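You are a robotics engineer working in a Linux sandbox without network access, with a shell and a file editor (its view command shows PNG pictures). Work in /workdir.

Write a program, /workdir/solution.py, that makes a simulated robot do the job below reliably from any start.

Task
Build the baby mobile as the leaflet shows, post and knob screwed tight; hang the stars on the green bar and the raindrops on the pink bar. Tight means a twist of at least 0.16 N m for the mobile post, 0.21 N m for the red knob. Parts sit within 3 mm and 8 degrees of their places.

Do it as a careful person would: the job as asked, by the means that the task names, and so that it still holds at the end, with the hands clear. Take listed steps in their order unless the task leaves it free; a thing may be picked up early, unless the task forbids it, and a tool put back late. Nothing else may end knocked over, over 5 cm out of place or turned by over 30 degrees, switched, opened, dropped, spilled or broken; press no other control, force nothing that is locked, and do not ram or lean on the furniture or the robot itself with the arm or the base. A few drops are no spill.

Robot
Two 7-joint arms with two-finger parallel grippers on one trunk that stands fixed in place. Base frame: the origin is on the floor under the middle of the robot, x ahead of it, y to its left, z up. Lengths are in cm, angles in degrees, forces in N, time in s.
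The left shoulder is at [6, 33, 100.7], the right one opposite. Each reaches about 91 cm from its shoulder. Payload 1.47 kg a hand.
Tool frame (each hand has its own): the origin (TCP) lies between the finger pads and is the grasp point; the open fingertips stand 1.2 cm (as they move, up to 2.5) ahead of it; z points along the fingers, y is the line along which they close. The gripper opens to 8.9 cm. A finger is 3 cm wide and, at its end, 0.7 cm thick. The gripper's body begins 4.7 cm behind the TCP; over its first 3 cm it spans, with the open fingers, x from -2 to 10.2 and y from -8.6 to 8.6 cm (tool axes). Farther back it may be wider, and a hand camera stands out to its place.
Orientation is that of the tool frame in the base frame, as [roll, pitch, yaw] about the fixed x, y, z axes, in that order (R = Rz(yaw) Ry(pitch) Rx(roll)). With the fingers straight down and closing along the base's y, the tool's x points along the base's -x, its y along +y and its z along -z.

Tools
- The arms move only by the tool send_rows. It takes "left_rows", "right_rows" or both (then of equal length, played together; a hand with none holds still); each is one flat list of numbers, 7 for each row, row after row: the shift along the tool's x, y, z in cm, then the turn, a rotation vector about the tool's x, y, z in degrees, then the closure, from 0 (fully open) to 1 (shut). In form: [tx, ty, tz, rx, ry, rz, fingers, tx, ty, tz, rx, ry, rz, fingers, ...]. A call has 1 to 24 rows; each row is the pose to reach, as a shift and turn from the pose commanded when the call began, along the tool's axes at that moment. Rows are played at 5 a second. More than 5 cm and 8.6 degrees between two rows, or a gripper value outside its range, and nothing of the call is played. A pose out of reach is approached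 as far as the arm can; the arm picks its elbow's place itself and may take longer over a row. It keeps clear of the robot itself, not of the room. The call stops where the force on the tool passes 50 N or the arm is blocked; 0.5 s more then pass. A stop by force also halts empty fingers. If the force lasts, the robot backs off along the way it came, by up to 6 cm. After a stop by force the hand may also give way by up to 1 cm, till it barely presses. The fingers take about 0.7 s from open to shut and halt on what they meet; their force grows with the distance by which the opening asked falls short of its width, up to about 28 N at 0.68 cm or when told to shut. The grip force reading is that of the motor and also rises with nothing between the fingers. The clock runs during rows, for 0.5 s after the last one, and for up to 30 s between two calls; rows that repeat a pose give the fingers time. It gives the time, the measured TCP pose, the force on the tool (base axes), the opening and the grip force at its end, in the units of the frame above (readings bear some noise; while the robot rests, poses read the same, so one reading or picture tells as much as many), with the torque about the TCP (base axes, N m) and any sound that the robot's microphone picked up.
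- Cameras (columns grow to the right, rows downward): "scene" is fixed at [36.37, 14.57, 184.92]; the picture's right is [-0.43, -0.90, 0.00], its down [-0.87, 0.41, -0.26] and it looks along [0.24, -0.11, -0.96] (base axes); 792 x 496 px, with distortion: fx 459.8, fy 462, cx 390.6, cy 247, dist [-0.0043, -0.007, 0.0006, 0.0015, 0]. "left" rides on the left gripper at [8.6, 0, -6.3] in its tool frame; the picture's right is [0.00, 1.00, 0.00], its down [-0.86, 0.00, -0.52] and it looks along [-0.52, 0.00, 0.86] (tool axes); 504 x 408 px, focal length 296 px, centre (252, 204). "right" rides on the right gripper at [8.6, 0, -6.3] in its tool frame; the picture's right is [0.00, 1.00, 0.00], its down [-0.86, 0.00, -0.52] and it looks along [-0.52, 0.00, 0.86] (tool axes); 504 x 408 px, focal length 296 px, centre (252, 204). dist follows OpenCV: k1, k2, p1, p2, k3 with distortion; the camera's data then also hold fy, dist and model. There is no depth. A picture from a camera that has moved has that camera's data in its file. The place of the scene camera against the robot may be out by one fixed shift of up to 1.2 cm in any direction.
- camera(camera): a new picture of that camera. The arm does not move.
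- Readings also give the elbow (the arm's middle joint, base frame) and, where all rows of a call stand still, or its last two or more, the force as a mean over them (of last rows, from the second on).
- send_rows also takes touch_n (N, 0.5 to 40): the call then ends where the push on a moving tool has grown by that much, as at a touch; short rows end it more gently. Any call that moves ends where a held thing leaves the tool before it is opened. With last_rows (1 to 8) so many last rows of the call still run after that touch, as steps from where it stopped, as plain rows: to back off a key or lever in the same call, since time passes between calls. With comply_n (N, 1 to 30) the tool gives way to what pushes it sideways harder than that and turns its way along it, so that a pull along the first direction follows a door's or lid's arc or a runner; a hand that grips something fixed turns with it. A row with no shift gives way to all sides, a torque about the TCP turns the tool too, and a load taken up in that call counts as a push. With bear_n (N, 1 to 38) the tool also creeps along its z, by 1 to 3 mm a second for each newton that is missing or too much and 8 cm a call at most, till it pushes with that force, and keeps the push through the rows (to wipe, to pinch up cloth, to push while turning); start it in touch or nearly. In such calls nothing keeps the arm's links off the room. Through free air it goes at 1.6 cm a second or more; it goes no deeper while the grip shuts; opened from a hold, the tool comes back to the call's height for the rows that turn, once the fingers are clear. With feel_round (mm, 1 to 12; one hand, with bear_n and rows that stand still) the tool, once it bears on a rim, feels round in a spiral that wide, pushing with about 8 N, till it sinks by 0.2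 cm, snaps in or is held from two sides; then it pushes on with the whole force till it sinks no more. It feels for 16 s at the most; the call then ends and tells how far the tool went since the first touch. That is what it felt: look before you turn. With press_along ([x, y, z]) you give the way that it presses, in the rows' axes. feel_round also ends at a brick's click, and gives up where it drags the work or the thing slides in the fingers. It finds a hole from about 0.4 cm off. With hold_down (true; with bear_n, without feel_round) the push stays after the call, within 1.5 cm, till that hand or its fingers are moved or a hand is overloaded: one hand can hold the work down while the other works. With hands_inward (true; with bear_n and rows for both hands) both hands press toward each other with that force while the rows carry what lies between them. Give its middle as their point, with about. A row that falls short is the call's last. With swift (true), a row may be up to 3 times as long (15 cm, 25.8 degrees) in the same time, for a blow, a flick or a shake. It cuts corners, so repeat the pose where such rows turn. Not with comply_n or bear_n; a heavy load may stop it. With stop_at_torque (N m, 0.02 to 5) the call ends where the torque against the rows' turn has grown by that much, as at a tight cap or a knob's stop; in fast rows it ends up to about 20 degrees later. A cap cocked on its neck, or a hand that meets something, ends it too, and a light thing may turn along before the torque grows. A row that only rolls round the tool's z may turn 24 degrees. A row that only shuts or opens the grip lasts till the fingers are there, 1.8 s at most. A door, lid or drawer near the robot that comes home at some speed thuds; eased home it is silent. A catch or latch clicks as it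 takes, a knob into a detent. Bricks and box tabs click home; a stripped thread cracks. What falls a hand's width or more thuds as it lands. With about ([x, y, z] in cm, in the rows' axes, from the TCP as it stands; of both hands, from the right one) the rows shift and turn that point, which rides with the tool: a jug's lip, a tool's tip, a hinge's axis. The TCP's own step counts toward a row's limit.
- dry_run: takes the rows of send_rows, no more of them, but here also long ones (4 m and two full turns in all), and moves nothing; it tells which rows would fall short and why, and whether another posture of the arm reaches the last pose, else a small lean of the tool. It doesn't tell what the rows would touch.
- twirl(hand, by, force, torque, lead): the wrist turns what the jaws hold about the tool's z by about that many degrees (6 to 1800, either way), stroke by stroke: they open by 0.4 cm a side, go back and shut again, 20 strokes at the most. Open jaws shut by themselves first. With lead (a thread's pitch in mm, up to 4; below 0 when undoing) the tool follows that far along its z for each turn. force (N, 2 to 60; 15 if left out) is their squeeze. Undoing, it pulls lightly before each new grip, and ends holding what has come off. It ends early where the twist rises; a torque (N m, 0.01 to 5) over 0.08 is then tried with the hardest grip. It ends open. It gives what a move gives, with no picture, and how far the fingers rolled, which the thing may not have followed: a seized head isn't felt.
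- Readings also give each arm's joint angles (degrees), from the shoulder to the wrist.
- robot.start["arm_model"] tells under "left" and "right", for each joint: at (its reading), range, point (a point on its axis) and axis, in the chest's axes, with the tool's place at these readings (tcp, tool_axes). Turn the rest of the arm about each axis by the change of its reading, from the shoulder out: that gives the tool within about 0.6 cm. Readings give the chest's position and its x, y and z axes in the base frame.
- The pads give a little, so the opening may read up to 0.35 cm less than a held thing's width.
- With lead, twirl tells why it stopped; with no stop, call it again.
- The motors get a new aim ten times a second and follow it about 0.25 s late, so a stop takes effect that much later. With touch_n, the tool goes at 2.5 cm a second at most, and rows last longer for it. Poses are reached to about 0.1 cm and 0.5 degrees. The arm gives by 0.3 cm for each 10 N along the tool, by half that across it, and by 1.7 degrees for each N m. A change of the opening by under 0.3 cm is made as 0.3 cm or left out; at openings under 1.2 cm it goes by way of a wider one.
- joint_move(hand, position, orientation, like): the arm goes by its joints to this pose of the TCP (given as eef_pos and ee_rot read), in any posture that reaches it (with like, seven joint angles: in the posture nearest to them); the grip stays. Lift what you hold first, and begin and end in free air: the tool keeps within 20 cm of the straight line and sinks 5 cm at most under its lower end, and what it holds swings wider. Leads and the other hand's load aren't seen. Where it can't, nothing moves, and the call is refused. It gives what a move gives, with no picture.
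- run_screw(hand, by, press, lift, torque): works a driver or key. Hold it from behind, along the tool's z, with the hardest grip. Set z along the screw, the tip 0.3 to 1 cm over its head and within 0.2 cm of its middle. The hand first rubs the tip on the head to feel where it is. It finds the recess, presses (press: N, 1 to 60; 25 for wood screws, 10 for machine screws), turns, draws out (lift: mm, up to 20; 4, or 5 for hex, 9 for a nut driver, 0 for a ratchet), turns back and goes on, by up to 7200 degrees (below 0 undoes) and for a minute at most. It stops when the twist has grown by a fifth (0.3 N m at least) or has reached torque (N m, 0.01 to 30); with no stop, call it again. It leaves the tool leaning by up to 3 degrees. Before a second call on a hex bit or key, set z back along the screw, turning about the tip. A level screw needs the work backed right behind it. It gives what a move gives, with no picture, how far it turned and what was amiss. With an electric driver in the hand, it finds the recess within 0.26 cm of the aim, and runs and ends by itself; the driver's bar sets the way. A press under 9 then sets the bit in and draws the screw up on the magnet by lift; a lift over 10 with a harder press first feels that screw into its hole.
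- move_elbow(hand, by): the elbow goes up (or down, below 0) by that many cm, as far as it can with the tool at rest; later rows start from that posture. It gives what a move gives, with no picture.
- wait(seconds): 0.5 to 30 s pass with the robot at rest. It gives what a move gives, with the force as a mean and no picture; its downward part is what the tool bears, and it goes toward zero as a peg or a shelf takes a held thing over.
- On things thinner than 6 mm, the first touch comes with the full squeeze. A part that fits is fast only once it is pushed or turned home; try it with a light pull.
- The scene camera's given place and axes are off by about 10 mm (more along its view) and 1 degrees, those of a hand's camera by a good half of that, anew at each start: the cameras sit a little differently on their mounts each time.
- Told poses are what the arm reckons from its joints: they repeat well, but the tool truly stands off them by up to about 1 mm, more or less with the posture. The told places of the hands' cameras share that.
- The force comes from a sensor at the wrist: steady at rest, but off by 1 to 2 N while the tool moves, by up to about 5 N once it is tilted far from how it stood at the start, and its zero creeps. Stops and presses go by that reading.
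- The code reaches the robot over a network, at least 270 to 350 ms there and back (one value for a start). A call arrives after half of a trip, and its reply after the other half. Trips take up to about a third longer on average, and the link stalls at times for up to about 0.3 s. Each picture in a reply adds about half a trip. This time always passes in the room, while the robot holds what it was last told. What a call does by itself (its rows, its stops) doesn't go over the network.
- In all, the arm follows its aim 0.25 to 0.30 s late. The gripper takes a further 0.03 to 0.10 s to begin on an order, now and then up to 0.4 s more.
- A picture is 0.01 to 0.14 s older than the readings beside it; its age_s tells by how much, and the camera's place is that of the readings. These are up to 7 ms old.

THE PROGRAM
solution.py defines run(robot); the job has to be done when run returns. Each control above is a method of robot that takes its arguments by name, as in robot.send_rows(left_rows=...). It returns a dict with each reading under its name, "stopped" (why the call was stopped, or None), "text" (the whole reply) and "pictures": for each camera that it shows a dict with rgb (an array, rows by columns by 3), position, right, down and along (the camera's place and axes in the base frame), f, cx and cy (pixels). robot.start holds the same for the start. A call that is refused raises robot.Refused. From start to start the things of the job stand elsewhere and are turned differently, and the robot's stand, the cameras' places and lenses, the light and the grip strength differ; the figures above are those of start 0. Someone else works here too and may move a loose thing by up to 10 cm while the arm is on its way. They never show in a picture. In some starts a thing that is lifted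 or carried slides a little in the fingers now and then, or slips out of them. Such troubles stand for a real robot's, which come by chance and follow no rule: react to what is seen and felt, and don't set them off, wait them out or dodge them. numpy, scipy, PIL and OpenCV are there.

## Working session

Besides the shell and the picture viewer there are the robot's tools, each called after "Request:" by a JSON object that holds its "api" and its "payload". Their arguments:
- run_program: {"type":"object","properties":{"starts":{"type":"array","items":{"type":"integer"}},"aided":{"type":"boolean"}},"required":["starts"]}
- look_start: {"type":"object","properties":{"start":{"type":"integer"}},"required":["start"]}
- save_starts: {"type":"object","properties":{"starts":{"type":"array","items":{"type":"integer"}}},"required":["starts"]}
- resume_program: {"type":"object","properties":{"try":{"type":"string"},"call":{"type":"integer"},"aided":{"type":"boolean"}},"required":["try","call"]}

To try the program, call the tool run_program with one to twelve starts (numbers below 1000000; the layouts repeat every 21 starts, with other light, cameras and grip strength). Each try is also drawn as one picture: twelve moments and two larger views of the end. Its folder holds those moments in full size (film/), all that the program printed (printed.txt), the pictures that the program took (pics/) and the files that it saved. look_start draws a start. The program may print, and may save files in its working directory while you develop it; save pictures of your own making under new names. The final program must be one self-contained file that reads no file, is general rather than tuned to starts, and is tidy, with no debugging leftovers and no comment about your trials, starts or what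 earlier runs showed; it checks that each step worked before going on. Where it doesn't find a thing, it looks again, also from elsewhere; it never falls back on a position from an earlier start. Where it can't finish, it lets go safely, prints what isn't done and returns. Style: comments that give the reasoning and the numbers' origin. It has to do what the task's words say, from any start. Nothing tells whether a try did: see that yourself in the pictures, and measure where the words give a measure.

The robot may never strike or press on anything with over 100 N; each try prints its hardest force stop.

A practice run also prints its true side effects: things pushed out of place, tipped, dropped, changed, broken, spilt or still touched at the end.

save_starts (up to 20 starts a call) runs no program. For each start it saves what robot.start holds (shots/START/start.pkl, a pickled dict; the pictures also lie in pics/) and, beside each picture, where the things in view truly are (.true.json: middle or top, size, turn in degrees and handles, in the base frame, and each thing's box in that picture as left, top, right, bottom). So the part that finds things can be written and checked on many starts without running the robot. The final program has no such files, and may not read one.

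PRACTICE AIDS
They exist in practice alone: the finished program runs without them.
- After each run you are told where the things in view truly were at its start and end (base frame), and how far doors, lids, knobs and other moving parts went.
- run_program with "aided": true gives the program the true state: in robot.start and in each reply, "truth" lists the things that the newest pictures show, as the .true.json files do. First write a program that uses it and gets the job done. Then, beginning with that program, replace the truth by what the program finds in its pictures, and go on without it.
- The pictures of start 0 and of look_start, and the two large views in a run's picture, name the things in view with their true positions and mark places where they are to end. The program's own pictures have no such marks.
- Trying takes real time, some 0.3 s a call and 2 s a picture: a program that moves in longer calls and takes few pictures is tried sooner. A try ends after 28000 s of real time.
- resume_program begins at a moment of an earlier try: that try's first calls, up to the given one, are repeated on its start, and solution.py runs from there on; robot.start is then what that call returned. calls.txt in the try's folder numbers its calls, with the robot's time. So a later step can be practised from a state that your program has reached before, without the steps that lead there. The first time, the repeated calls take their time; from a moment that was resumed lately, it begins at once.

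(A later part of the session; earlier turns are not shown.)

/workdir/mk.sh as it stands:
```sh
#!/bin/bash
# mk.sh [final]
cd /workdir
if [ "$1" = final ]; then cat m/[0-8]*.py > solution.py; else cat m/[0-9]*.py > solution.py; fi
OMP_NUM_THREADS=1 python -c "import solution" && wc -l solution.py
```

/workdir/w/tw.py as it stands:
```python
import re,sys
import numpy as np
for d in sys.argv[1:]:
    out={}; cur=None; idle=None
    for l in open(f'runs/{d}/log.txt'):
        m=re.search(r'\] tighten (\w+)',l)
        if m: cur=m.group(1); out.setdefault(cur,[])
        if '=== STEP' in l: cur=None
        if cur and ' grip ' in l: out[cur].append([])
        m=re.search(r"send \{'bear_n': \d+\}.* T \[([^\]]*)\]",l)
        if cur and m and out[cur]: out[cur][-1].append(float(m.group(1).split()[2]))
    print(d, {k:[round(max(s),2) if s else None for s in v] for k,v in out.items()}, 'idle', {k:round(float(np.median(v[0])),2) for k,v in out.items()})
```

```bash
cd /workdir; cut -c1-190 runs/045_start170/log.txt; sleep 420; cat w/d1.txt w/d2.txt | cut -c1-330
```

```text
resumed /workdir/runs/043_start170/state_581.pkl 0.07936237570137325
[581 1014s] move_mobile 0.00 
[592 1030s]   mobile [66.6  21.39 74.13] [ 0.   0.  32.2] 
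[601 1044s]   grip left True 0.78/0.74 25.6 [ 66.59  21.36 100.8 ] [179.9  -0.1 -10.8] F [ 0.  -1.4  0.1]
[608 1060s]   believe foot True sup 0.92 n 570 [67.2  11.41 74.09] [-0.3 -0.  32.4]  
[608 1060s]   mobile [67.12 11.51 74.07] [ 0.   0.  32.4] 
[608 1060s] move_mobile 0.00 
[617 1073s]   mobile [67.16 11.48 74.1 ] [ 0.   0.  32.3] 
[626 1087s]   grip left True 0.78/0.74 25.7 [ 67.15  11.44 100.95] [-179.8    0.2  -19.4] F [ 0.3 -1.7  0.5]
[633 1103s]   believe foot True sup 0.92 n 539 [66.86 20.52 74.1 ] [-0.2  0.  38.8]  
[633 1103s]   mobile [66.81 20.61 74.08] [ 0.   0.  38.8] 
OK  knob 0 at [65. 12.] d12 rest 1 cpu 13: aside knob l [62 30] 1; aside knob l [65 32] 0
OK  knob 1 at [73.  9.] d14 rest 4 cpu 30: aside knob l [65 30] 2; aside knob l [62 30] 1; aside knob l [62 30] 0;   slow screw 30
OK  knob 2 at [63. 16.] d17 rest 3 cpu 5: aside knob l [65 30] 0
OK  knob 3 at [56.  8.] d10 rest 0 cpu 9: aside knob l [58 25] 0
OK  knob 4 at [72.  3.] d17 rest 1 cpu 11: aside knob l [65 30] 1; aside knob l [65 30] 0
OK  knob 5 at [68. 19.] d17 rest 1 cpu 6: aside knob l [62 30] 0
OK  knob 6 at [67.  9.] d10 rest 2 cpu 13: aside knob l [62 35] 1; aside knob l [65 35] 0
OK  knob 7 at [65. 11.] d10 rest 1 cpu 12: aside knob l [62 30] 1; aside knob l [62 30] 0
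OK  knob 8 at [54.  7.] d15 rest 0 cpu 10: aside knob l [60 18] 0
OK  knob 9 at [70.  4.] d11 rest 1 cpu 23: aside knob r [55 35] 0
OK  knob 10 at [57. 23.] d10 rest 4 cpu 29: aside knob l [58 60] 1; aside knob l [58 60] 0;   slow screw 29
OK  knob 11 at [70.  0.] d13 rest 2 cpu 15: aside knob l [62 25] 1; aside knob l [65 30] 0
OK  knob 12 at [75. 37.] d31 rest 2 cpu 13: aside knob l [65 42] 1; aside knob l [65 38] 0
OK  knob 13 at [80. -2.] d28 rest 3 cpu 29: push knob [80 -2]; aside knob r [62 22] 3;   slow screw 29
OK  star 0 at [ 59. -13.] d15 rest 0 cpu 9: turn 120 
OK  star 1 at [ 60. -11.] d15 rest 0 cpu 7: turn 90 
OK  star 2 at [63. 11.] d12 rest 0 cpu 5: 
OK  star 3 at [59.  9.] d12 rest 0 cpu 6: turn 120 
OK  star 4 at [67. -3.] d12 rest 0 cpu 5: turn 60 
OK  star 5 at [ 57. -14.] d18 rest 0 cpu 7: 
OK  star 6 at [ 64. -12.] d16 rest 0 cpu 6: turn 90 
OK  star 7 at [ 56. -24.] d27 rest 0 cpu 9: turn 120 
OK  star 8 at [ 63. -28.] d23 rest 0 cpu 5: 
OK  star 9 at [72. -4.] d15 rest 0 cpu 12: aside star r [ 65 -32] 0; turn 30 
OK  star 10 at [58. 21.] d12 rest 0 cpu 25: turn 30 
OK  star 11 at [65. -9.] d12 rest 0 cpu 7: turn 48 ; turn 0 [-1  9]; turn 60 
OK  star 12 at [ 67. -10.] d20 rest 0 cpu 6: 
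OK  star 13 at [ 63. -24.] d21 rest 0 cpu 5: 
OK  rain 0 at [72. 12.] d16 rest 0 cpu 7: turn 60 
OK  rain 1 at [ 61. -32.] d36 rest 0 cpu 10: 
OK  rain 2 at [ 67. -15.] d18 rest 0 cpu 7: turn 60 
OK  rain 3 at [ 50. -15.] d14 rest 0 cpu 11: 
OK  rain 4 at [69. -6.] d14 rest 0 cpu 8: 
OK  rain 5 at [ 58. -23.] d27 rest 0 cpu 7: turn 90 
OK  rain 6 at [ 55. -10.] d14 rest 0 cpu 9: 
OK  rain 7 at [ 54. -34.] d37 rest 0 cpu 9: turn 30 
OK  rain 8 at [ 58. -41.] d35 rest 0 cpu 8: turn 90 
OK  rain 9 at [72. -5.] d16 rest 0 cpu 5: turn 150 
OK  rain 10 at [45. 29.] d12 rest 0 cpu 13: 
OK  rain 11 at [ 65. -12.] d14 rest 0 cpu 8: turn 60 
OK  rain 12 at [ 66. -36.] d45 rest 0 cpu 8: turn 90 
OK  rain 13 at [ 62. -36.] d32 rest 0 cpu 6: turn 90 
OK  pink 0 at [72. 16.] d19 rest 1 cpu 3: 
OK  pink 1 at [62. 23.] d19 rest 2 cpu 13: aside pink bar l [62 30] 2; over [62 30] 90
OK  pink 2 at [74.  4.] d18 rest 1 cpu 15: turn 0 [ 8 17]; aside pink bar r [62 40] 1
OK  pink 3 at [56. 10.] d12 rest 0 cpu 3: 
OK  pink 4 at [68.  8.] d16 rest 0 cpu 2: 
OK  pink 5 at [59. 26.] d22 rest 0 cpu 3: 
OK  pink 6 at [66. 13.] d12 rest 2 cpu 13: aside pink bar l [62 30] 2; over [63 30] 90
OK  pink 7 at [57. 22.] d19 rest 0 cpu 2: 
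OK  pink 8 at [85. 16.] d40 rest 1 cpu 5: push pink bar [85 16]; push pink bar [80 17]
OK  pink 9 at [72. -1.] d14 rest 2 cpu 19: aside pink bar r [55 32] 2; over [65 32] 90
OK  green 0 at [71. 16.] d19 rest 1 cpu 4: 
OK  green 1 at [56. 29.] d25 rest 1 cpu 3: 
OK  green 2 at [74.  5.] d17 rest 1 cpu 12: aside green bar r [62 35] 1
OK  green 3 at [59. 11.] d14 rest 0 cpu 3: 
OK  green 4 at [59.  7.] d10 rest 2 cpu 15: aside green bar l [65 48] 2; over [65 48] 120
OK  green 5 at [54. 16.] d13 rest 2 cpu 19: aside green bar l [60 55] 2; over [60 60] -60
OK  green 6 at [62. 16.] d13 rest 2 cpu 20: aside green bar l [62 30] 2; over [63 30] 90
OK  green 7 at [51. 16.] d15 rest 0 cpu 3: 
OK  green 8 at [ 53. -18.] d11 rest 0 cpu 3: 
OK  green 9 at [72. -0.] d13 rest 2 cpu 22: aside green bar r [52 30] 2; over [60 57] -60
OK  drum 0 at [65. 13.] d12 rest 0 cpu 6: 
OK  drum 1 at [72. 29.] d28 rest 1 cpu 3: 
OK  drum 2 at [ 68. -10.] d16 rest 1 cpu 5: 
OK  drum 3 at [57.  9.] d11 rest 0 cpu 5: 
OK  drum 4 at [77.  6.] d23 rest 1 cpu 3: 
OK  drum 5 at [66. 25.] d22 rest 0 cpu 5: 
OK  drum 6 at [65. 15.] d13 rest 1 cpu 5: 
OK  drum 7 at [71. 14.] d16 rest 0 cpu 5: 
OK  drum 8 at [63.  4.] d17 rest 0 cpu 6: 
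OK  drum 9 at [51. 11.] d10 rest 1 cpu 6: 
```

```bash
cd /workdir; echo '{"views":1}' > w/cfg.json; ./mk.sh; cp -r m w/m_046; df -h /workdir | tail -1; du -sh runs
```

```text
2495 solution.py
/dev/vda        252G   61G   21G  75% /
59G	runs
```

Request:
{"api": "run_program", "payload": {"starts": [161,162,163,164,165,166,167,168,169,171,174,176]}}

```text
start 161: the program ran to its end; ended at 2352 s after 1206 calls; force stops 0; side effects: none; picture: runs/046_start161/film.png
truly, at the start (base frame, cm): mobile foot middle [66.3, -8.8, 75.9], turned -73.0 degrees; mobile drum middle [84.1, -18.5, 75.5], turned 48.0 degrees; green cross bar middle [57.0, 22.0, 74.8], turned -89.0 degrees; pink cross bar middle [80.7, 5.7, 74.8], turned -8.0 degrees; wooden star middle [58.2, -28.3, 74.8], turned -83.0 degrees; wooden star middle [71.2, -40.5, 74.8], turned -95.0 degrees; wooden raindrop middle [59.8, -42.0, 74.8], turned -71.0 degrees; wooden raindrop middle [78.7, -28.6, 74.8], turned -113.0 degrees; mobile post middle [50.7, -12.8, 75.6], turned -98.0 degrees; red knob middle [71.9, 20.1, 75.4], turned 97.0 degrees
truly, at the end (base frame, cm): mobile foot middle [56.8, -2.1, 75.9], turned 121.0 degrees; mobile drum middle [56.8, -2.2, 94.9], turned 22.0 degrees; green cross bar middle [56.8, -2.1, 97.2], turned -12.0 degrees; pink cross bar middle [56.8, -2.1, 97.2], turned 77.0 degrees; wooden star middle [67.9, -4.5, 93.9], turned 78.0 degrees; wooden star middle [45.7, 0.3, 93.9], turned -102.0 degrees; wooden raindrop middle [59.3, 9.1, 93.4], turned 167.0 degrees; wooden raindrop middle [54.4, -13.2, 93.4], turned -14.0 degrees; mobile post middle [56.8, -2.1, 87.8], turned -5.0 degrees; red knob middle [56.8, -2.1, 99.4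], turned 27.0 degrees

start 162: the program ran to its end; ended at 1352 s after 531 calls; force stops 0; side effects: none; picture: runs/046_start162/film.png
truly, at the start (base frame, cm): mobile foot middle [68.9, 4.7, 75.9], turned -166.0 degrees; mobile drum middle [85.0, -1.2, 75.5], turned -41.0 degrees; green cross bar middle [53.6, 30.7, 74.8], turned -81.0 degrees; pink cross bar middle [77.1, 16.7, 74.8], turned 0.0 degrees; wooden star middle [58.9, -10.1, 74.8], turned -90.0 degrees; wooden star middle [80.3, -25.4, 74.8], turned -108.0 degrees; wooden raindrop middle [55.5, -18.5, 74.8], turned -75.0 degrees; wooden raindrop middle [71.4, -13.7, 74.8], turned -71.0 degrees; mobile post middle [78.9, 30.9, 75.6], turned 46.0 degrees; red knob middle [50.3, 4.6, 75.4], turned 79.0 degrees
truly, at the end (base frame, cm): mobile foot middle [61.5, 6.2, 75.9], turned -168.0 degrees; mobile drum middle [61.5, 6.2, 94.9], turned -133.0 degrees; green cross bar middle [61.5, 6.2, 97.2], turned 2.0 degrees; pink cross bar middle [61.5, 6.2, 97.2], turned -88.0 degrees; wooden star middle [58.9, -10.1, 74.8], turned -90.0 degrees; wooden star middle [80.3, -25.4, 74.8], turned -108.0 degrees; wooden raindrop middle [55.5, -18.5, 74.8], turned -75.0 degrees; wooden raindrop middle [71.4, -13.7, 74.8], turned -71.0 degrees; mobile post middle [61.5, 6.2, 87.8], turned -178.0 degrees; red knob middle [67.4, 46.0, 75.4], turned -1.0 degrees
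solution.py:2414: UserWarning: Gimbal lock detected. Setting third angle to zero since it is not possible to uniquely determine all angles.
  if after: after(self, r, *a, **k)

start 163: the program ran to its end; ended at 1722 s after 988 calls; force stops 0; side effects: none; picture: runs/046_start163/film.png
truly, at the start (base frame, cm): mobile foot middle [67.2, 1.5, 75.9], turned -100.0 degrees; mobile drum middle [77.8, 16.1, 75.5], turned -112.0 degrees; green cross bar middle [52.9, 33.4, 74.8], turned -86.0 degrees; pink cross bar middle [59.4, 29.7, 74.8], turned -94.0 degrees; wooden star middle [55.2, -14.5, 74.8], turned -92.0 degrees; wooden star middle [77.9, -22.9, 74.8], turned -124.0 degrees; wooden raindrop middle [59.2, -27.0, 74.8], turned -113.0 degrees; wooden raindrop middle [75.4, -11.9, 74.8], turned -79.0 degrees; mobile post middle [82.7, 28.5, 75.6], turned 156.0 degrees; red knob middle [71.5, 40.1, 75.4], turned 167.0 degrees
truly, at the end (base frame, cm): mobile foot middle [60.4, 2.3, 75.9], turned 87.0 degrees; mobile drum middle [60.5, 2.3, 94.9], turned 85.0 degrees; green cross bar middle [60.5, 2.4, 97.2], turned -10.0 degrees; pink cross bar middle [60.5, 2.4, 97.2], turned 80.0 degrees; wooden star middle [49.4, 4.5, 93.9], turned -100.0 degrees; wooden star middle [71.6, 0.5, 93.9], turned 80.0 degrees; wooden raindrop middle [62.5, 13.4, 93.4], turned 170.0 degrees; wooden raindrop middle [58.5, -8.7, 93.4], turned -10.0 degrees; mobile post middle [60.4, 2.3, 87.8], turned 5.0 degrees; red knob middle [60.4, 2.3, 99.4], turned 61.0 degrees

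start 164: the program ran to its end; ended at 2127 s after 1101 calls; force stops 0; side effects: none; picture: runs/046_start164/film.png
truly, at the start (base frame, cm): mobile foot middle [61.4, 5.4, 75.9], turned 139.0 degrees; mobile drum middle [67.3, 29.1, 75.5], turned 143.0 degrees; green cross bar middle [53.0, 33.4, 74.8], turned -87.0 degrees; pink cross bar middle [58.7, 34.2, 74.8], turned -95.0 degrees; wooden star middle [59.3, -11.0, 74.8], turned -80.0 degrees; wooden star middle [77.2, -26.5, 74.8], turned -109.0 degrees; wooden raindrop middle [63.0, -26.8, 74.8], turned -130.0 degrees; wooden raindrop middle [70.7, -13.8, 74.8], turned -87.0 degrees; mobile post middle [79.8, -7.7, 75.6], turned -106.0 degrees; red knob middle [81.4, 32.0, 75.4], turned 67.0 degrees
truly, at the end (base frame, cm): mobile foot middle [56.3, 14.1, 75.9], turned -3.0 degrees; mobile drum middle [56.2, 14.1, 94.9], turned -41.0 degrees; green cross bar middle [56.2, 14.2, 97.2], turned 175.0 degrees; pink cross bar middle [56.3, 14.2, 97.2], turned 85.0 degrees; wooden star middle [67.4, 13.2, 93.9], turned 85.0 degrees; wooden star middle [44.6, 15.2, 93.9], turned -95.0 degrees; wooden raindrop middle [57.3, 25.5, 93.4], turned 175.0 degrees; wooden raindrop middle [55.3, 2.7, 93.4], turned -5.0 degrees; mobile post middle [56.3, 14.1, 87.8], turned 13.0 degrees; red knob middle [56.3, 14.1, 99.4], turned -91.0 degrees

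start 165: the program ran to its end; ended at 688 s after 202 calls; force stops 0; side effects: none; picture: runs/046_start165/film.png
truly, at the start (base frame, cm): mobile foot middle [63.8, 2.1, 75.9], turned -5.0 degrees; mobile drum middle [68.1, 32.7, 75.5], turned 36.0 degrees; green cross bar middle [51.6, 25.4, 74.8], turned 90.0 degrees; pink cross bar middle [58.4, 31.3, 74.8], turned -99.0 degrees; wooden star middle [54.5, -14.0, 74.8], turned -80.0 degrees; wooden star middle [78.7, -23.3, 74.8], turned -127.0 degrees; wooden raindrop middle [58.6, -22.5, 74.8], turned -84.0 degrees; wooden raindrop middle [74.8, -10.8, 74.8], turned -86.0 degrees; mobile post middle [88.4, 8.8, 75.6], turned -64.0 degrees; red knob middle [76.5, 17.7, 75.4], turned 135.0 degrees
truly, at the end (base frame, cm): mobile foot middle [59.4, 2.8, 75.9], turned -7.0 degrees; mobile drum middle [68.1, 32.7, 75.5], turned 36.0 degrees; green cross bar middle [51.6, 25.4, 74.8], turned 90.0 degrees; pink cross bar middle [58.4, 31.3, 74.8], turned -99.0 degrees; wooden star middle [54.5, -14.0, 74.8], turned -80.0 degrees; wooden star middle [78.7, -23.3, 74.8], turned -127.0 degrees; wooden raindrop middle [58.6, -22.5, 74.8], turned -84.0 degrees; wooden raindrop middle [74.8, -10.8, 74.8], turned -86.0 degrees; mobile post middle [91.4, 15.2, 75.6], turned 166.0 degrees; red knob middle [76.5, 17.7, 75.4], turned 135.0 degrees

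start 166: the program ran to its end; ended at 1920 s after 1012 calls; force stops 0; side effects: none; picture: runs/046_start166/film.png
truly, at the start (base frame, cm): mobile foot middle [69.0, 0.5, 75.9], turned 179.0 degrees; mobile drum middle [73.9, 31.2, 75.5], turned 25.0 degrees; green cross bar middle [54.0, 31.0, 74.8], turned -90.0 degrees; pink cross bar middle [59.8, 38.0, 74.8], turned 87.0 degrees; wooden star middle [58.1, -12.3, 74.8], turned -84.0 degrees; wooden star middle [71.6, -22.7, 74.8], turned -98.0 degrees; wooden raindrop middle [58.1, -22.7, 74.8], turned -95.0 degrees; wooden raindrop middle [70.6, -12.5, 74.8], turned -81.0 degrees; mobile post middle [53.2, 4.4, 75.6], turned -133.0 degrees; red knob middle [83.3, 10.8, 75.4], turned 24.0 degrees
truly, at the end (base frame, cm): mobile foot middle [61.2, 5.3, 75.9], turned -141.0 degrees; mobile drum middle [61.2, 5.3, 94.9], turned -124.0 degrees; green cross bar middle [61.2, 5.3, 97.2], turned -178.0 degrees; pink cross bar middle [61.2, 5.3, 97.2], turned 92.0 degrees; wooden star middle [49.9, 4.9, 93.9], turned -88.0 degrees; wooden star middle [72.6, 5.8, 93.9], turned 92.0 degrees; wooden raindrop middle [60.9, 16.6, 93.4], turned -178.0 degrees; wooden raindrop middle [61.6, -6.2, 93.4], turned 2.0 degrees; mobile post middle [61.2, 5.3, 87.8], turned -138.0 degrees; red knob middle [61.2, 5.3, 99.4], turned 107.0 degrees

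start 167: the program ran to its end; ended at 1591 s after 882 calls; force stops 0; side effects: none; picture: runs/046_start167/film.png
truly, at the start (base frame, cm): mobile foot middle [67.3, -0.8, 75.9], turned -72.0 degrees; mobile drum middle [82.4, 13.1, 75.5], turned -160.0 degrees; green cross bar middle [54.0, 26.0, 74.8], turned -90.0 degrees; pink cross bar middle [61.8, 33.8, 74.8], turned 83.0 degrees; wooden star middle [58.1, -17.3, 74.8], turned -84.0 degrees; wooden star middle [71.6, -27.7, 74.8], turned -98.0 degrees; wooden raindrop middle [58.1, -27.7, 74.8], turned -95.0 degrees; wooden raindrop middle [70.6, -17.5, 74.8], turned -81.0 degrees; mobile post middle [51.2, 7.7, 75.6], turned 96.0 degrees; red knob middle [72.6, 24.2, 75.4], turned 80.0 degrees
truly, at the end (base frame, cm): mobile foot middle [61.5, 5.8, 75.9], turned 127.0 degrees; mobile drum middle [61.4, 5.8, 94.9], turned 104.0 degrees; green cross bar middle [61.4, 5.8, 97.2], turned -159.0 degrees; pink cross bar middle [61.4, 5.8, 97.2], turned 109.0 degrees; wooden star middle [51.1, 2.0, 93.9], turned -69.0 degrees; wooden star middle [72.1, 9.9, 93.9], turned 111.0 degrees; wooden raindrop middle [65.2, -4.9, 93.4], turned 21.0 degrees; wooden raindrop middle [57.6, 16.6, 93.4], turned -161.0 degrees; mobile post middle [61.5, 5.8, 87.8], turned -144.0 degrees; red knob middle [61.5, 5.8, 99.4], turned 4.0 degrees

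start 168: the program ran to its end; ended at 1547 s after 850 calls; force stops 0; side effects: none; picture: runs/046_start168/film.png
truly, at the start (base frame, cm): mobile foot middle [58.6, 2.3, 75.9], turned 176.0 degrees; mobile drum middle [71.7, 17.8, 75.5], turned -98.0 degrees; green cross bar middle [54.0, 29.3, 74.8], turned -88.0 degrees; pink cross bar middle [60.5, 26.8, 74.8], turned 86.0 degrees; wooden star middle [58.9, -13.0, 74.8], turned -85.0 degrees; wooden star middle [76.2, -25.4, 74.8], turned -123.0 degrees; wooden raindrop middle [59.2, -24.9, 74.8], turned -118.0 degrees; wooden raindrop middle [79.2, -13.8, 74.8], turned -83.0 degrees; mobile post middle [69.1, 28.0, 76.1], turned 175.0 degrees; red knob middle [73.4, 2.8, 75.4], turned 120.0 degrees
truly, at the end (base frame, cm): mobile foot middle [59.1, 2.9, 75.9], turned 15.0 degrees; mobile drum middle [59.1, 2.9, 94.9], turned 65.0 degrees; green cross bar middle [59.1, 2.9, 97.2], turned 169.0 degrees; pink cross bar middle [59.1, 2.9, 97.2], turned -102.0 degrees; wooden star middle [70.3, 0.6, 93.9], turned 79.0 degrees; wooden star middle [48.1, 5.0, 93.9], turned -101.0 degrees; wooden raindrop middle [61.5, 14.1, 93.4], turned 168.0 degrees; wooden raindrop middle [56.8, -8.2, 93.4], turned -12.0 degrees; mobile post middle [59.1, 2.9, 87.8], turned 10.0 degrees; red knob middle [59.1, 2.9, 99.4], turned 89.0 degrees

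start 169: the program ran to its end; ended at 1486 s after 849 calls; force stops 0; side effects: none; picture: runs/046_start169/film.png
truly, at the start (base frame, cm): mobile foot middle [59.3, 4.0, 75.9], turned 12.0 degrees; mobile drum middle [71.2, 40.8, 75.5], turned -175.0 degrees; green cross bar middle [52.3, 29.5, 74.8], turned 79.0 degrees; pink cross bar middle [59.9, 33.7, 74.8], turned 90.0 degrees; wooden star middle [56.5, -15.1, 74.8], turned -95.0 degrees; wooden star middle [70.6, -22.1, 74.8], turned -86.0 degrees; wooden raindrop middle [59.2, -27.3, 74.8], turned -70.0 degrees; wooden raindrop middle [69.0, -12.5, 74.8], turned -91.0 degrees; mobile post middle [78.3, 28.0, 75.6], turned 163.0 degrees; red knob middle [72.2, 17.9, 75.4], turned -134.0 degrees
truly, at the end (base frame, cm): mobile foot middle [59.7, 3.1, 75.9], turned -168.0 degrees; mobile drum middle [59.8, 3.2, 94.9], turned -25.0 degrees; green cross bar middle [59.8, 3.2, 97.2], turned 173.0 degrees; pink cross bar middle [59.8, 3.2, 97.2], turned 84.0 degrees; wooden star middle [71.1, 1.9, 93.9], turned 83.0 degrees; wooden star middle [48.6, 4.6, 93.9], turned -97.0 degrees; wooden raindrop middle [61.0, 14.5, 93.4], turned 174.0 degrees; wooden raindrop middle [58.6, -8.2, 93.4], turned -7.0 degrees; mobile post middle [59.7, 3.1, 87.8], turned -6.0 degrees; red knob middle [59.7, 3.1, 99.4], turned 135.0 degrees

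start 171: the program ran to its end; ended at 1859 s after 1031 calls; force stops 0; side effects: none; picture: runs/046_start171/film.png
truly, at the start (base frame, cm): mobile foot middle [62.2, -7.1, 75.9], turned -156.0 degrees; mobile drum middle [85.5, 25.6, 75.5], turned 71.0 degrees; green cross bar middle [53.8, 23.6, 74.8], turned 78.0 degrees; pink cross bar middle [73.7, 33.9, 74.8], turned -95.0 degrees; wooden star middle [58.8, -22.9, 74.8], turned -70.0 degrees; wooden star middle [70.3, -30.0, 74.8], turned -90.0 degrees; wooden raindrop middle [70.7, -38.9, 74.8], turned -75.0 degrees; wooden raindrop middle [71.8, -21.7, 74.8], turned -87.0 degrees; mobile post middle [87.1, -0.1, 75.6], turned 26.0 degrees; red knob middle [69.4, 7.5, 75.4], turned 142.0 degrees
truly, at the end (base frame, cm): mobile foot middle [57.5, -1.8, 75.9], turned 28.0 degrees; mobile drum middle [57.4, -1.8, 94.9], turned -59.0 degrees; green cross bar middle [57.5, -1.9, 97.2], turned -162.0 degrees; pink cross bar middle [57.5, -1.9, 97.2], turned -73.0 degrees; wooden star middle [46.7, -5.3, 93.9], turned -72.0 degrees; wooden star middle [68.2, 1.7, 93.9], turned 108.0 degrees; wooden raindrop middle [54.1, 9.0, 93.4], turned -163.0 degrees; wooden raindrop middle [60.8, -12.7, 93.4], turned 16.0 degrees; mobile post middle [57.5, -1.8, 87.8], turned -48.0 degrees; red knob middle [57.5, -1.8, 99.4], turned 178.0 degrees

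start 174: the program ran to its end; ended at 1634 s after 911 calls; force stops 0; side effects: none; picture: runs/046_start174/film.png
truly, at the start (base frame, cm): mobile foot middle [69.2, -2.8, 75.9], turned -11.0 degrees; mobile drum middle [77.5, 31.0, 75.5], turned -174.0 degrees; green cross bar middle [57.5, 37.3, 74.8], turned 49.0 degrees; pink cross bar middle [87.5, 12.8, 74.8], turned -78.0 degrees; wooden star middle [56.7, -17.2, 74.8], turned -74.0 degrees; wooden star middle [76.2, -25.4, 74.8], turned -86.0 degrees; wooden raindrop middle [63.5, -34.1, 74.8], turned -87.0 degrees; wooden raindrop middle [73.5, -16.3, 74.8], turned -89.0 degrees; mobile post middle [67.8, 17.8, 75.6], turned 153.0 degrees; red knob middle [54.7, 0.1, 75.4], turned -149.0 degrees
truly, at the end (base frame, cm): mobile foot middle [63.1, 8.5, 75.9], turned 157.0 degrees; mobile drum middle [63.1, 8.6, 94.9], turned 18.0 degrees; green cross bar middle [63.1, 8.6, 97.2], turned -170.0 degrees; pink cross bar middle [63.1, 8.6, 97.2], turned 100.0 degrees; wooden star middle [51.8, 6.7, 93.9], turned -80.0 degrees; wooden star middle [74.3, 10.6, 93.9], turned 100.0 degrees; wooden raindrop middle [61.1, 19.9, 93.4], turned -170.0 degrees; wooden raindrop middle [65.1, -2.7, 93.4], turned 9.0 degrees; mobile post middle [63.1, 8.5, 87.8], turned -38.0 degrees; red knob middle [63.1, 8.5, 99.4], turned -144.0 degrees

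start 176: the program ran to its end; ended at 1683 s after 950 calls; force stops 0; side effects: none; picture: runs/046_start176/film.png
truly, at the start (base frame, cm): mobile foot middle [60.7, -15.6, 75.9], turned -160.0 degrees; mobile drum middle [64.7, 1.3, 75.5], turned -19.0 degrees; green cross bar middle [54.2, 10.4, 74.8], turned -101.0 degrees; pink cross bar middle [79.9, 10.4, 74.8], turned 95.0 degrees; wooden star middle [57.6, -34.0, 74.8], turned -72.0 degrees; wooden star middle [74.8, -47.0, 74.8], turned -85.0 degrees; wooden raindrop middle [56.1, -43.6, 74.8], turned -76.0 degrees; wooden raindrop middle [78.5, -35.0, 74.8], turned -105.0 degrees; mobile post middle [87.4, -16.3, 75.6], turned -163.0 degrees; red knob middle [62.0, 9.7, 75.4], turned 134.0 degrees
truly, at the end (base frame, cm): mobile foot middle [56.7, -2.8, 75.9], turned 47.0 degrees; mobile drum middle [56.6, -2.8, 94.9], turned -177.0 degrees; green cross bar middle [56.7, -2.8, 97.2], turned -160.0 degrees; pink cross bar middle [56.7, -2.9, 97.2], turned -70.0 degrees; wooden star middle [46.4, -6.5, 93.9], turned -70.0 degrees; wooden star middle [67.3, 1.1, 93.9], turned 110.0 degrees; wooden raindrop middle [52.7, 7.9, 93.4], turned -160.0 degrees; wooden raindrop middle [60.5, -13.5, 93.4], turned 19.0 degrees; mobile post middle [56.7, -2.8, 87.8], turned -153.0 degrees; red knob middle [56.7, -2.8, 99.4], turned 37.0 degrees
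```

```bash
cd /workdir; cp w/knobs.pkl w/knobs_old.pkl; for d in runs/0[0-3]* runs/04[01]*; do case $d in *start101) ;; *) rm -f $d/view_*.pkl;; esac; done; df -h /workdir | tail -1; for s in 162 165; do echo == $s; grep -vE "send \{'bear|in hand" runs/046_start$s/log.txt | cut -c1-200 | awk -v s=$s '(s==162 && NR>95) || (s==165 && NR>28)' | head -110; done
```

```text
/dev/vda        252G   38G   44G  47% /
== 162
[312 605s] take left drum 
[316 618s]   believe drum True sup 0.92 n 137 [65.11 32.84 75.51] [ -0.2   0.  -90.6]  
[319 622s]   believe drum True sup 0.95 n 310 [65.09 32.84 75.5 ] [ -0.3   0.  -90.5]  
[325 633s]   grip left True 5.42/5.6 27.6 [65.13 32.84 76.84] [180.    0.3  -0.6] F [0.8 0.9 2.8]
[330 638s]   believe drum True sup 0.82 n 154 [-0.3  -0.01  1.49] [178.4  -0.2  90.1] held 
[330 638s] bring left 
[336 647s]   believe drum True sup 0.79 n 139 [-0.23 -0.01  2.08] [178.9  -0.4  90.1] held 
[336 647s]   mobile [61.52  6.19 74.02] [0.  0.  1.1] 
[336 647s] lower left drum 
[342 665s]   send {'touch_n': 2.5} stopped in row 4 (left hand): the force on the too [61.5   6.19 99.29] [179.6   0.2   1.3] F [ 1.6  0.4 -0.4] T [-0.07  0.09 -0.01] h=2.45
[345 675s]   send {'touch_n': 2.5} stopped in row 14 (left hand): the force on the to [61.54  6.2  96.87] [179.6   0.3   1. ] F [1.2 0.4 1. ] T [-0.05  0.19  0.  ] h=0.03
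[349 680s]   misfit drum [-0.01  0.    0.  ] [-0.1  0.3  0. ] 
Done: stacking the drum.
[349 680s] === STEP 6 stack green bar
[349 680s] take left green bar 
[353 688s]   believe green bar True sup 0.97 n 186 [53.6  30.75 74.82] [-0.  -0.1 99.3]  
[356 692s]   believe green bar True sup 0.98 n 370 [53.59 30.75 74.85] [-0.  -0.1 99.3]  
[362 702s]   grip left True 2.39/2.4 27.7 [52.64 36.48 76.81] [180.   -0.3 -80.6] F [1.2 0.8 0.6]
[367 706s]   believe green bar True sup 0.93 n 151 [ 5.79 -0.    2.01] [ 179.8    0.3 -180. ] held 
[367 706s] bring left 
[373 716s]   believe green bar True sup 0.94 n 152 [5.8  0.   1.96] [-179.9    0.4 -179.9] held 
[373 716s]   mobile [61.48  6.19 74.  ] [0.  0.  1.8] 
[373 716s] lower left green bar 
[378 730s]   send {'touch_n': 2.5} stopped in row 23 (left hand): the force on the to [55.69  6.   99.16] [180.   -0.3   1.6] F [1.  0.6 0.6] T [-0.05  0.2   0.  ] h=-0.00
[382 734s]   misfit green bar [0.   0.02 0.01] [-0.4 -0.5  0.3] 
Done: stacking the green bar.
[382 734s] === STEP 7 stack pink bar
[382 734s] take left pink bar 
[386 742s]   believe pink bar True sup 0.95 n 219 [75.59 19.25 75.24] [ 89.9   0.1 167.2]  
[389 746s]   believe pink bar True sup 0.97 n 481 [75.57 19.28 75.27] [ 89.9   0.  167.3]  
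[395 755s]   grip left True 1.61/1.6 28.1 [68.6  20.82 76.9 ] [-179.9  -60.   -12.7] F [3.5 1.4 2.5]
[400 760s]   believe pink bar True sup 0.94 n 163 [ 2.13 -0.03  6.69] [ -90.9   60.2 -179.8] held 
[400 760s] bring left 
[401 767s] TROUBLE the pink bar slipped out of the fingers < send < play < travel < go < bring < stack
Trying again: the pink bar slipped out of the fingers.
[401 767s] withdraw left
[403 771s] withdraw right
[403 771s] === STEP 7 stack pink bar
[403 771s] find pink bar
[413 796s]   believe pink bar True sup 0.98 n 515 [91.01 25.48 74.92] [   0.3   -0.1 -159.1]  
[413 796s] take left pink bar 
[417 806s]   believe pink bar True sup 0.95 n 198 [90.99 25.46 74.85] [  -0.    -0.1 -159.1]  
[420 809s]   believe pink bar True sup 0.97 n 405 [90.97 25.45 74.89] [   0.     0.1 -159. ]  
[426 819s]   grip left True 2.39/2.4 27.7 [85.16 23.25 77.14] [-179.9  -30.3   21. ] F [3.2 0.5 0.6]
[431 824s]   believe pink bar True sup 0.94 n 134 [4.24 0.01 4.95] [-179.9   28.6 -179.8] held 
[431 824s] bring left 
[437 835s]   believe pink bar True sup 0.95 n 141 [4.15 0.01 5.15] [-179.8   30.5 -180. ] held 
[437 835s]   mobile [61.5   6.23 73.97] [   0.     0.  -178.5] 
[437 835s] lower left pink bar 
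[442 848s]   send {'touch_n': 2.5} stopped in row 14 (left hand): the force on the to [61.38 12.41 99.8 ] [179.8 -30.5 -88.4] F [ 1.2 -0.2  1.9] T [-0.1   0.16 -0.12] h=0.37
[445 856s]   send {'touch_n': 2.5} stopped in row 4 (left hand): the force on the too [61.32 12.45 99.82] [-179.7  -30.1  -88.9] F [1.7 0.5 0.6] T [-0.07  0.2  -0.12] h=0.35
[448 865s]   send {'touch_n': 2.5} stopped in row 5 (left hand): the force on the too [61.31 12.41 99.66] [179.9 -30.5 -88.2] F [1.  0.  1.8] T [-0.07  0.13 -0.1 ] h=0.23
[452 869s]   misfit pink bar [0.01 0.   0.24] [-0.5 -1.5 -0.1] 
Done: stacking the pink bar.
[452 869s] === STEP 8 screw knob 0.21
[452 869s] start_thread knob
[452 869s] move_aside knob 
[452 869s] take left knob 
[458 891s]   believe knob True sup 0.91 n 54 [50.17  4.53 75.39] [-0.   0.   0.1]  
[462 897s]   believe knob True sup 0.95 n 112 [50.16  4.53 75.38] [-0.   0.   0.7]  
[468 908s]   grip left True 3.13/3.2 28.1 [49.1   3.88 77.06] [180.  -59.9  30.6] F [4.  0.7 1.3]
[471 911s] TROUBLE the knob slipped out of the fingers < send < play < line < take < move_aside < fetch < start_thread < screw
Trying again: the knob slipped out of the fingers.
[471 911s] withdraw left
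[473 916s] withdraw right
[473 916s] === STEP 8 screw knob 0.21
[473 916s] find knob
[485 940s]   believe knob True sup 0.95 n 98 [52.15  0.01 75.49] [ 180.   -0. -179.]  
[485 940s] start_thread knob
[485 940s] move_aside knob 
[485 940s] take left knob 
[492 972s]   believe knob True sup 0.91 n 52 [52.12  0.01 75.4 ] [-180.     0.   179.4]  
[496 980s]   believe knob True sup 0.93 n 104 [52.09  0.   75.41] [-180.     0.   178.5]  
[502 989s]   grip left True 3.19/3.2 27.6 [50.75 -1.18 77.15] [-179.9  -45.    43. ] F [2.6 0.  0.9]
[505 992s] set_down left 
[507 1001s]    SOUND ['heard: thud']
[507 1001s] TROUBLE the knob slipped out of the fingers < send < play < travel < go < set_down < move_aside < fetch < start_thread < screw
Trying again: the knob slipped out of the fingers.
[507 1001s] withdraw left
[509 1005s] withdraw right
[509 1005s] === STEP 8 screw knob 0.21
[509 1005s] find foot
[509 1005s]   no route [ 33.   56.  103.7] [180.    0.   38.7]
[509 1005s]    slow route 14
[509 1005s] TROUBLE the left arm has no free way < travel < park < find < locate_both < screw
Trying again: the left arm has no free way.
[509 1005s] withdraw left
[510 1022s]    TEXT send_rows ['left hand out of reach, approached as far as the arm can: row 7 (row 7: joint 1 at its end (1 is at the shoulder); short by 0.5 cm and 0.0 degrees)']
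[510 1022s] withdraw right
[510 1022s] === STEP 8 screw knob 0.21
[510 1022s] find foot
[510 1022s]   no route [ 33.   56.  103.7] [180.    0.   38.7]
[510 1022s]    slow route 14
[510 1022s] TROUBLE the left arm has no free way < travel < park < find < locate_both < screw
Trying again: the left arm has no free way.
[510 1022s] withdraw left
[511 1038s]    TEXT send_rows ['left hand out of reach, approached as far as the arm can: row 4 (row 4: joint 1 at its end (1 is at the shoulder); short by 0.4 cm and 0.0 degrees)']
[511 1038s] withdraw right
[511 1038s] === STEP 8 screw knob 0.21
[511 1038s] find foot
[511 1038s]   no route [ 33.   56.  103.7] [180.    0.   38.7]
[511 1038s]    slow route 15
[511 1038s] TROUBLE the left arm has no free way < travel < park < find < locate_both < screw
Trying again: the left arm has no free way.
[511 1038s] withdraw left
[512 1054s]    TEXT send_rows ['left hand out of reach, approached as far as the arm can: row 3 (row 3: joint 1 at its end (1 is at the shoulder); short by 0.4 cm and 0.0 degrees)']
[512 1054s] withdraw right
[512 1054s] === STEP 8 screw knob 0.21
[512 1054s] find foot
[512 1054s]   no route [ 33.   56.  103.7] [180.    0.   38.7]
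== 165
[81 211s]   believe post True sup 0.96 n 193 [83.41 19.09 76.31] [-179.9   86.4  115.6]  
[84 215s]   believe post True sup 0.97 n 393 [83.39 19.07 76.35] [-179.7   86.5  115.9]  
[90 225s]   grip left True 2.49/2.5 27.9 [84.43 14.16 78.  ] [149.4   9.5 108.1] F [ 0.   0.5 -0.5]
[93 229s] set_down left 
[94 232s]    SOUND ['heard: thud']
[94 232s] TROUBLE the post slipped out of the fingers < send < play < travel < go < set_down < move_aside < fetch < start_thread < screw
Trying again: the post slipped out of the fingers.
[94 232s] withdraw left
[96 236s] withdraw right
[96 236s] === STEP 4 screw post 0.16
[96 236s] find post
[105 256s]   believe post True sup 0.96 n 303 [90.21 26.57 76.34] [-179.9   86.3   96. ]  
[105 256s] start_thread post
[105 256s] move_aside post 
[105 256s] TROUBLE the post is out of reach < free < free < move_aside < fetch < start_thread < screw
Trying again: the post is out of reach.
[105 256s] withdraw left
[106 278s] withdraw right
[106 278s] === STEP 4 screw post 0.16
[106 278s] find foot
[115 296s]   believe foot True sup 0.93 n 274 [59.44  2.8  73.98] [ 0.6  0.2 -0.8]  
[115 296s] find post
[124 314s]   believe post True sup 0.97 n 307 [90.23 26.54 76.29] [-179.7   86.4   96.1]  
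[124 314s] start_thread post
[124 314s] move_aside post 
[124 314s] TROUBLE the post is out of reach < free < free < move_aside < fetch < start_thread < screw
Trying again: the post is out of reach.
[124 314s] withdraw left
[125 336s] withdraw right
[125 336s] === STEP 4 screw post 0.16
[125 336s] start_thread post
[125 336s] move_aside post 
[125 336s] TROUBLE the post is out of reach < free < free < move_aside < fetch < start_thread < screw
Trying again: the post is out of reach.
[125 336s] withdraw left
[125 336s] withdraw right
[125 336s] === STEP 4 screw post 0.16
[125 336s] start_thread post
[125 336s] move_aside post 
[125 336s] TROUBLE the post is out of reach < free < free < move_aside < fetch < start_thread < screw
Trying again: the post is out of reach.
[125 336s] withdraw left
[125 336s] withdraw right
[125 336s] === STEP 4 screw post 0.16
[125 336s] find foot
[134 381s]   believe foot True sup 0.94 n 266 [59.46  2.8  74.  ] [0.5 0.2 1.8]  
[134 381s] find post
[143 401s]   believe post True sup 0.96 n 309 [90.2  26.58 76.29] [-179.8   86.5   96. ]  
[143 401s] start_thread post
[143 401s] move_aside post 
[143 401s] TROUBLE the post is out of reach < free < free < move_aside < fetch < start_thread < screw
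Trying again: the post is out of reach.
[143 401s] withdraw left
[144 421s] withdraw right
[144 421s] === STEP 4 screw post 0.16
[144 421s] start_thread post
[144 421s] move_aside post 
[144 421s] TROUBLE the post is out of reach < free < free < move_aside < fetch < start_thread < screw
Trying again: the post is out of reach.
[144 421s] withdraw left
[144 421s] withdraw right
[144 421s] === STEP 4 screw post 0.16
[144 421s] start_thread post
[144 421s] move_aside post 
[144 421s] TROUBLE the post is out of reach < free < free < move_aside < fetch < start_thread < screw
Trying again: the post is out of reach.
[144 421s] withdraw left
[144 421s] withdraw right
[144 421s] === STEP 4 screw post 0.16
[144 421s] find foot
[153 468s]   believe foot True sup 0.94 n 269 [59.49  2.78 73.97] [ 0.6  0.3 -0.4]  
[153 468s] find post
[162 487s]   believe post True sup 0.95 n 302 [90.21 26.59 76.32] [179.9  86.4  95.6]  
[162 487s] start_thread post
[162 487s] move_aside post 
[162 487s] TROUBLE the post is out of reach < free < free < move_aside < fetch < start_thread < screw
Trying again: the post is out of reach.
[162 487s] withdraw left
[163 507s] withdraw right
[163 507s] === STEP 4 screw post 0.16
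[163 507s] start_thread post
[163 507s] move_aside post 
[163 507s] TROUBLE the post is out of reach < free < free < move_aside < fetch < start_thread < screw
Trying again: the post is out of reach.
[163 507s] withdraw left
[163 507s] withdraw right
[163 507s] === STEP 4 screw post 0.16
[163 507s] start_thread post
[163 507s] move_aside post 
[163 507s] TROUBLE the post is out of reach < free < free < move_aside < fetch < start_thread < screw
Trying again: the post is out of reach.
[163 507s] withdraw left
[163 507s] withdraw right
[163 507s] === STEP 4 screw post 0.16
[163 507s] find foot
[172 557s]   believe foot True sup 0.93 n 265 [59.41  2.82 73.99] [ 0.4  0.2 -1.1]  
[172 557s] find post
[181 576s]   believe post True sup 0.96 n 304 [90.19 26.56 76.31] [-179.9   86.4   95.9]  
[181 576s] start_thread post
[181 576s] move_aside post 
[181 576s] TROUBLE the post is out of reach < free < free < move_aside < fetch < start_thread < screw
Trying again: the post is out of reach.
[181 576s] withdraw left
[182 595s] withdraw right
[182 595s] === STEP 4 screw post 0.16
[182 595s] start_thread post
[182 595s] move_aside post 
[182 595s] TROUBLE the post is out of reach < free < free < move_aside < fetch < start_thread < screw
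Trying again: the post is out of reach.
[182 595s] withdraw left
```

```bash
cd /workdir; grep -E "TROUBLE|SOUND|REFUSED|Not done|Traceback" runs/046_start*/log.txt | grep -vE "start16[25]" | cut -c1-220; python w/tw.py runs/046_start*
```

```text
runs/046_start161/log.txt:[150 345s] TROUBLE the drum slipped out of the fingers < send < play < travel < go < set_down < move_aside < clear_away < make_room
runs/046_start161/log.txt:[340 679s] TROUBLE the drum met nothing < lower < stack
runs/046_start161/log.txt:[359 722s] TROUBLE the drum met nothing < lower < stack
runs/046_start161/log.txt:[476 956s] TROUBLE the pink bar slipped out of the fingers < send < play < travel < go < bring < stack
runs/046_start161/log.txt:[982 1869s] TROUBLE the raindrop does not hang in its place < hang
runs/046_start161/log.txt:[1079 2082s] TROUBLE the raindrop slipped out of the fingers < send < play < travel < go < bring < hang
runs/046_start161/log.txt:[1155 2241s] TROUBLE the raindrop met the end of its peg < hang
runs/046_start161/log.txt:[1182 2310s] TROUBLE the raindrop met the end of its peg < hang
runs/046_start164/log.txt:[60 157s] TROUBLE the post cannot be taken as planned < take < move_aside < fetch < start_thread < screw
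runs/046_start164/log.txt:[285 556s] TROUBLE the green bar slipped out of the fingers < send < play < line < take < fetch < stack
runs/046_start164/log.txt:[315 612s] TROUBLE the green bar slipped out of the fingers < send < play < travel < go < bring < stack
runs/046_start164/log.txt:[963 1787s]    SOUND ['heard: thud']
runs/046_start164/log.txt:[966 1790s] TROUBLE the raindrop sits oddly in the fingers < bring < hang
runs/046_start164/log.txt:[981 1848s] TROUBLE the raindrop cannot be taken as planned < take < move_aside < clear_away < prepare < hang
runs/046_start164/log.txt:[1052 2019s] TROUBLE the raindrop slipped out of the fingers < send < play < travel < go < bring < hang
runs/046_start166/log.txt:[300 598s] TROUBLE the drum catches on the post < lower < stack
runs/046_start166/log.txt:[310 628s] TROUBLE the drum is not where it was < sight < set_down < move_aside < fetch < stack
runs/046_start167/log.txt:[829 1491s] TROUBLE the raindrop slipped out of the fingers < send < play < travel < go < bring < hang
runs/046_start169/log.txt:[331 612s] TROUBLE the knob cannot be taken as planned < take < move_aside < fetch < start_thread < screw
runs/046_start171/log.txt:[136 295s] TROUBLE the post slipped out of the fingers < send < play < line < take < move_aside < fetch < start_thread < screw
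runs/046_start171/log.txt:[460 844s] TROUBLE the knob slipped out of the fingers < send < play < line < take < fetch < start_thread < screwTraceback (most recent call last):
  File "/workdir/w/tw.py", line 5, in <module>
    for l in open(f'runs/{d}/log.txt'):
             ~~~~^^^^^^^^^^^^^^^^^^^^^
FileNotFoundError: [Errno 2] No such file or directory: 'runs/runs/046_start161/log.txt'
```

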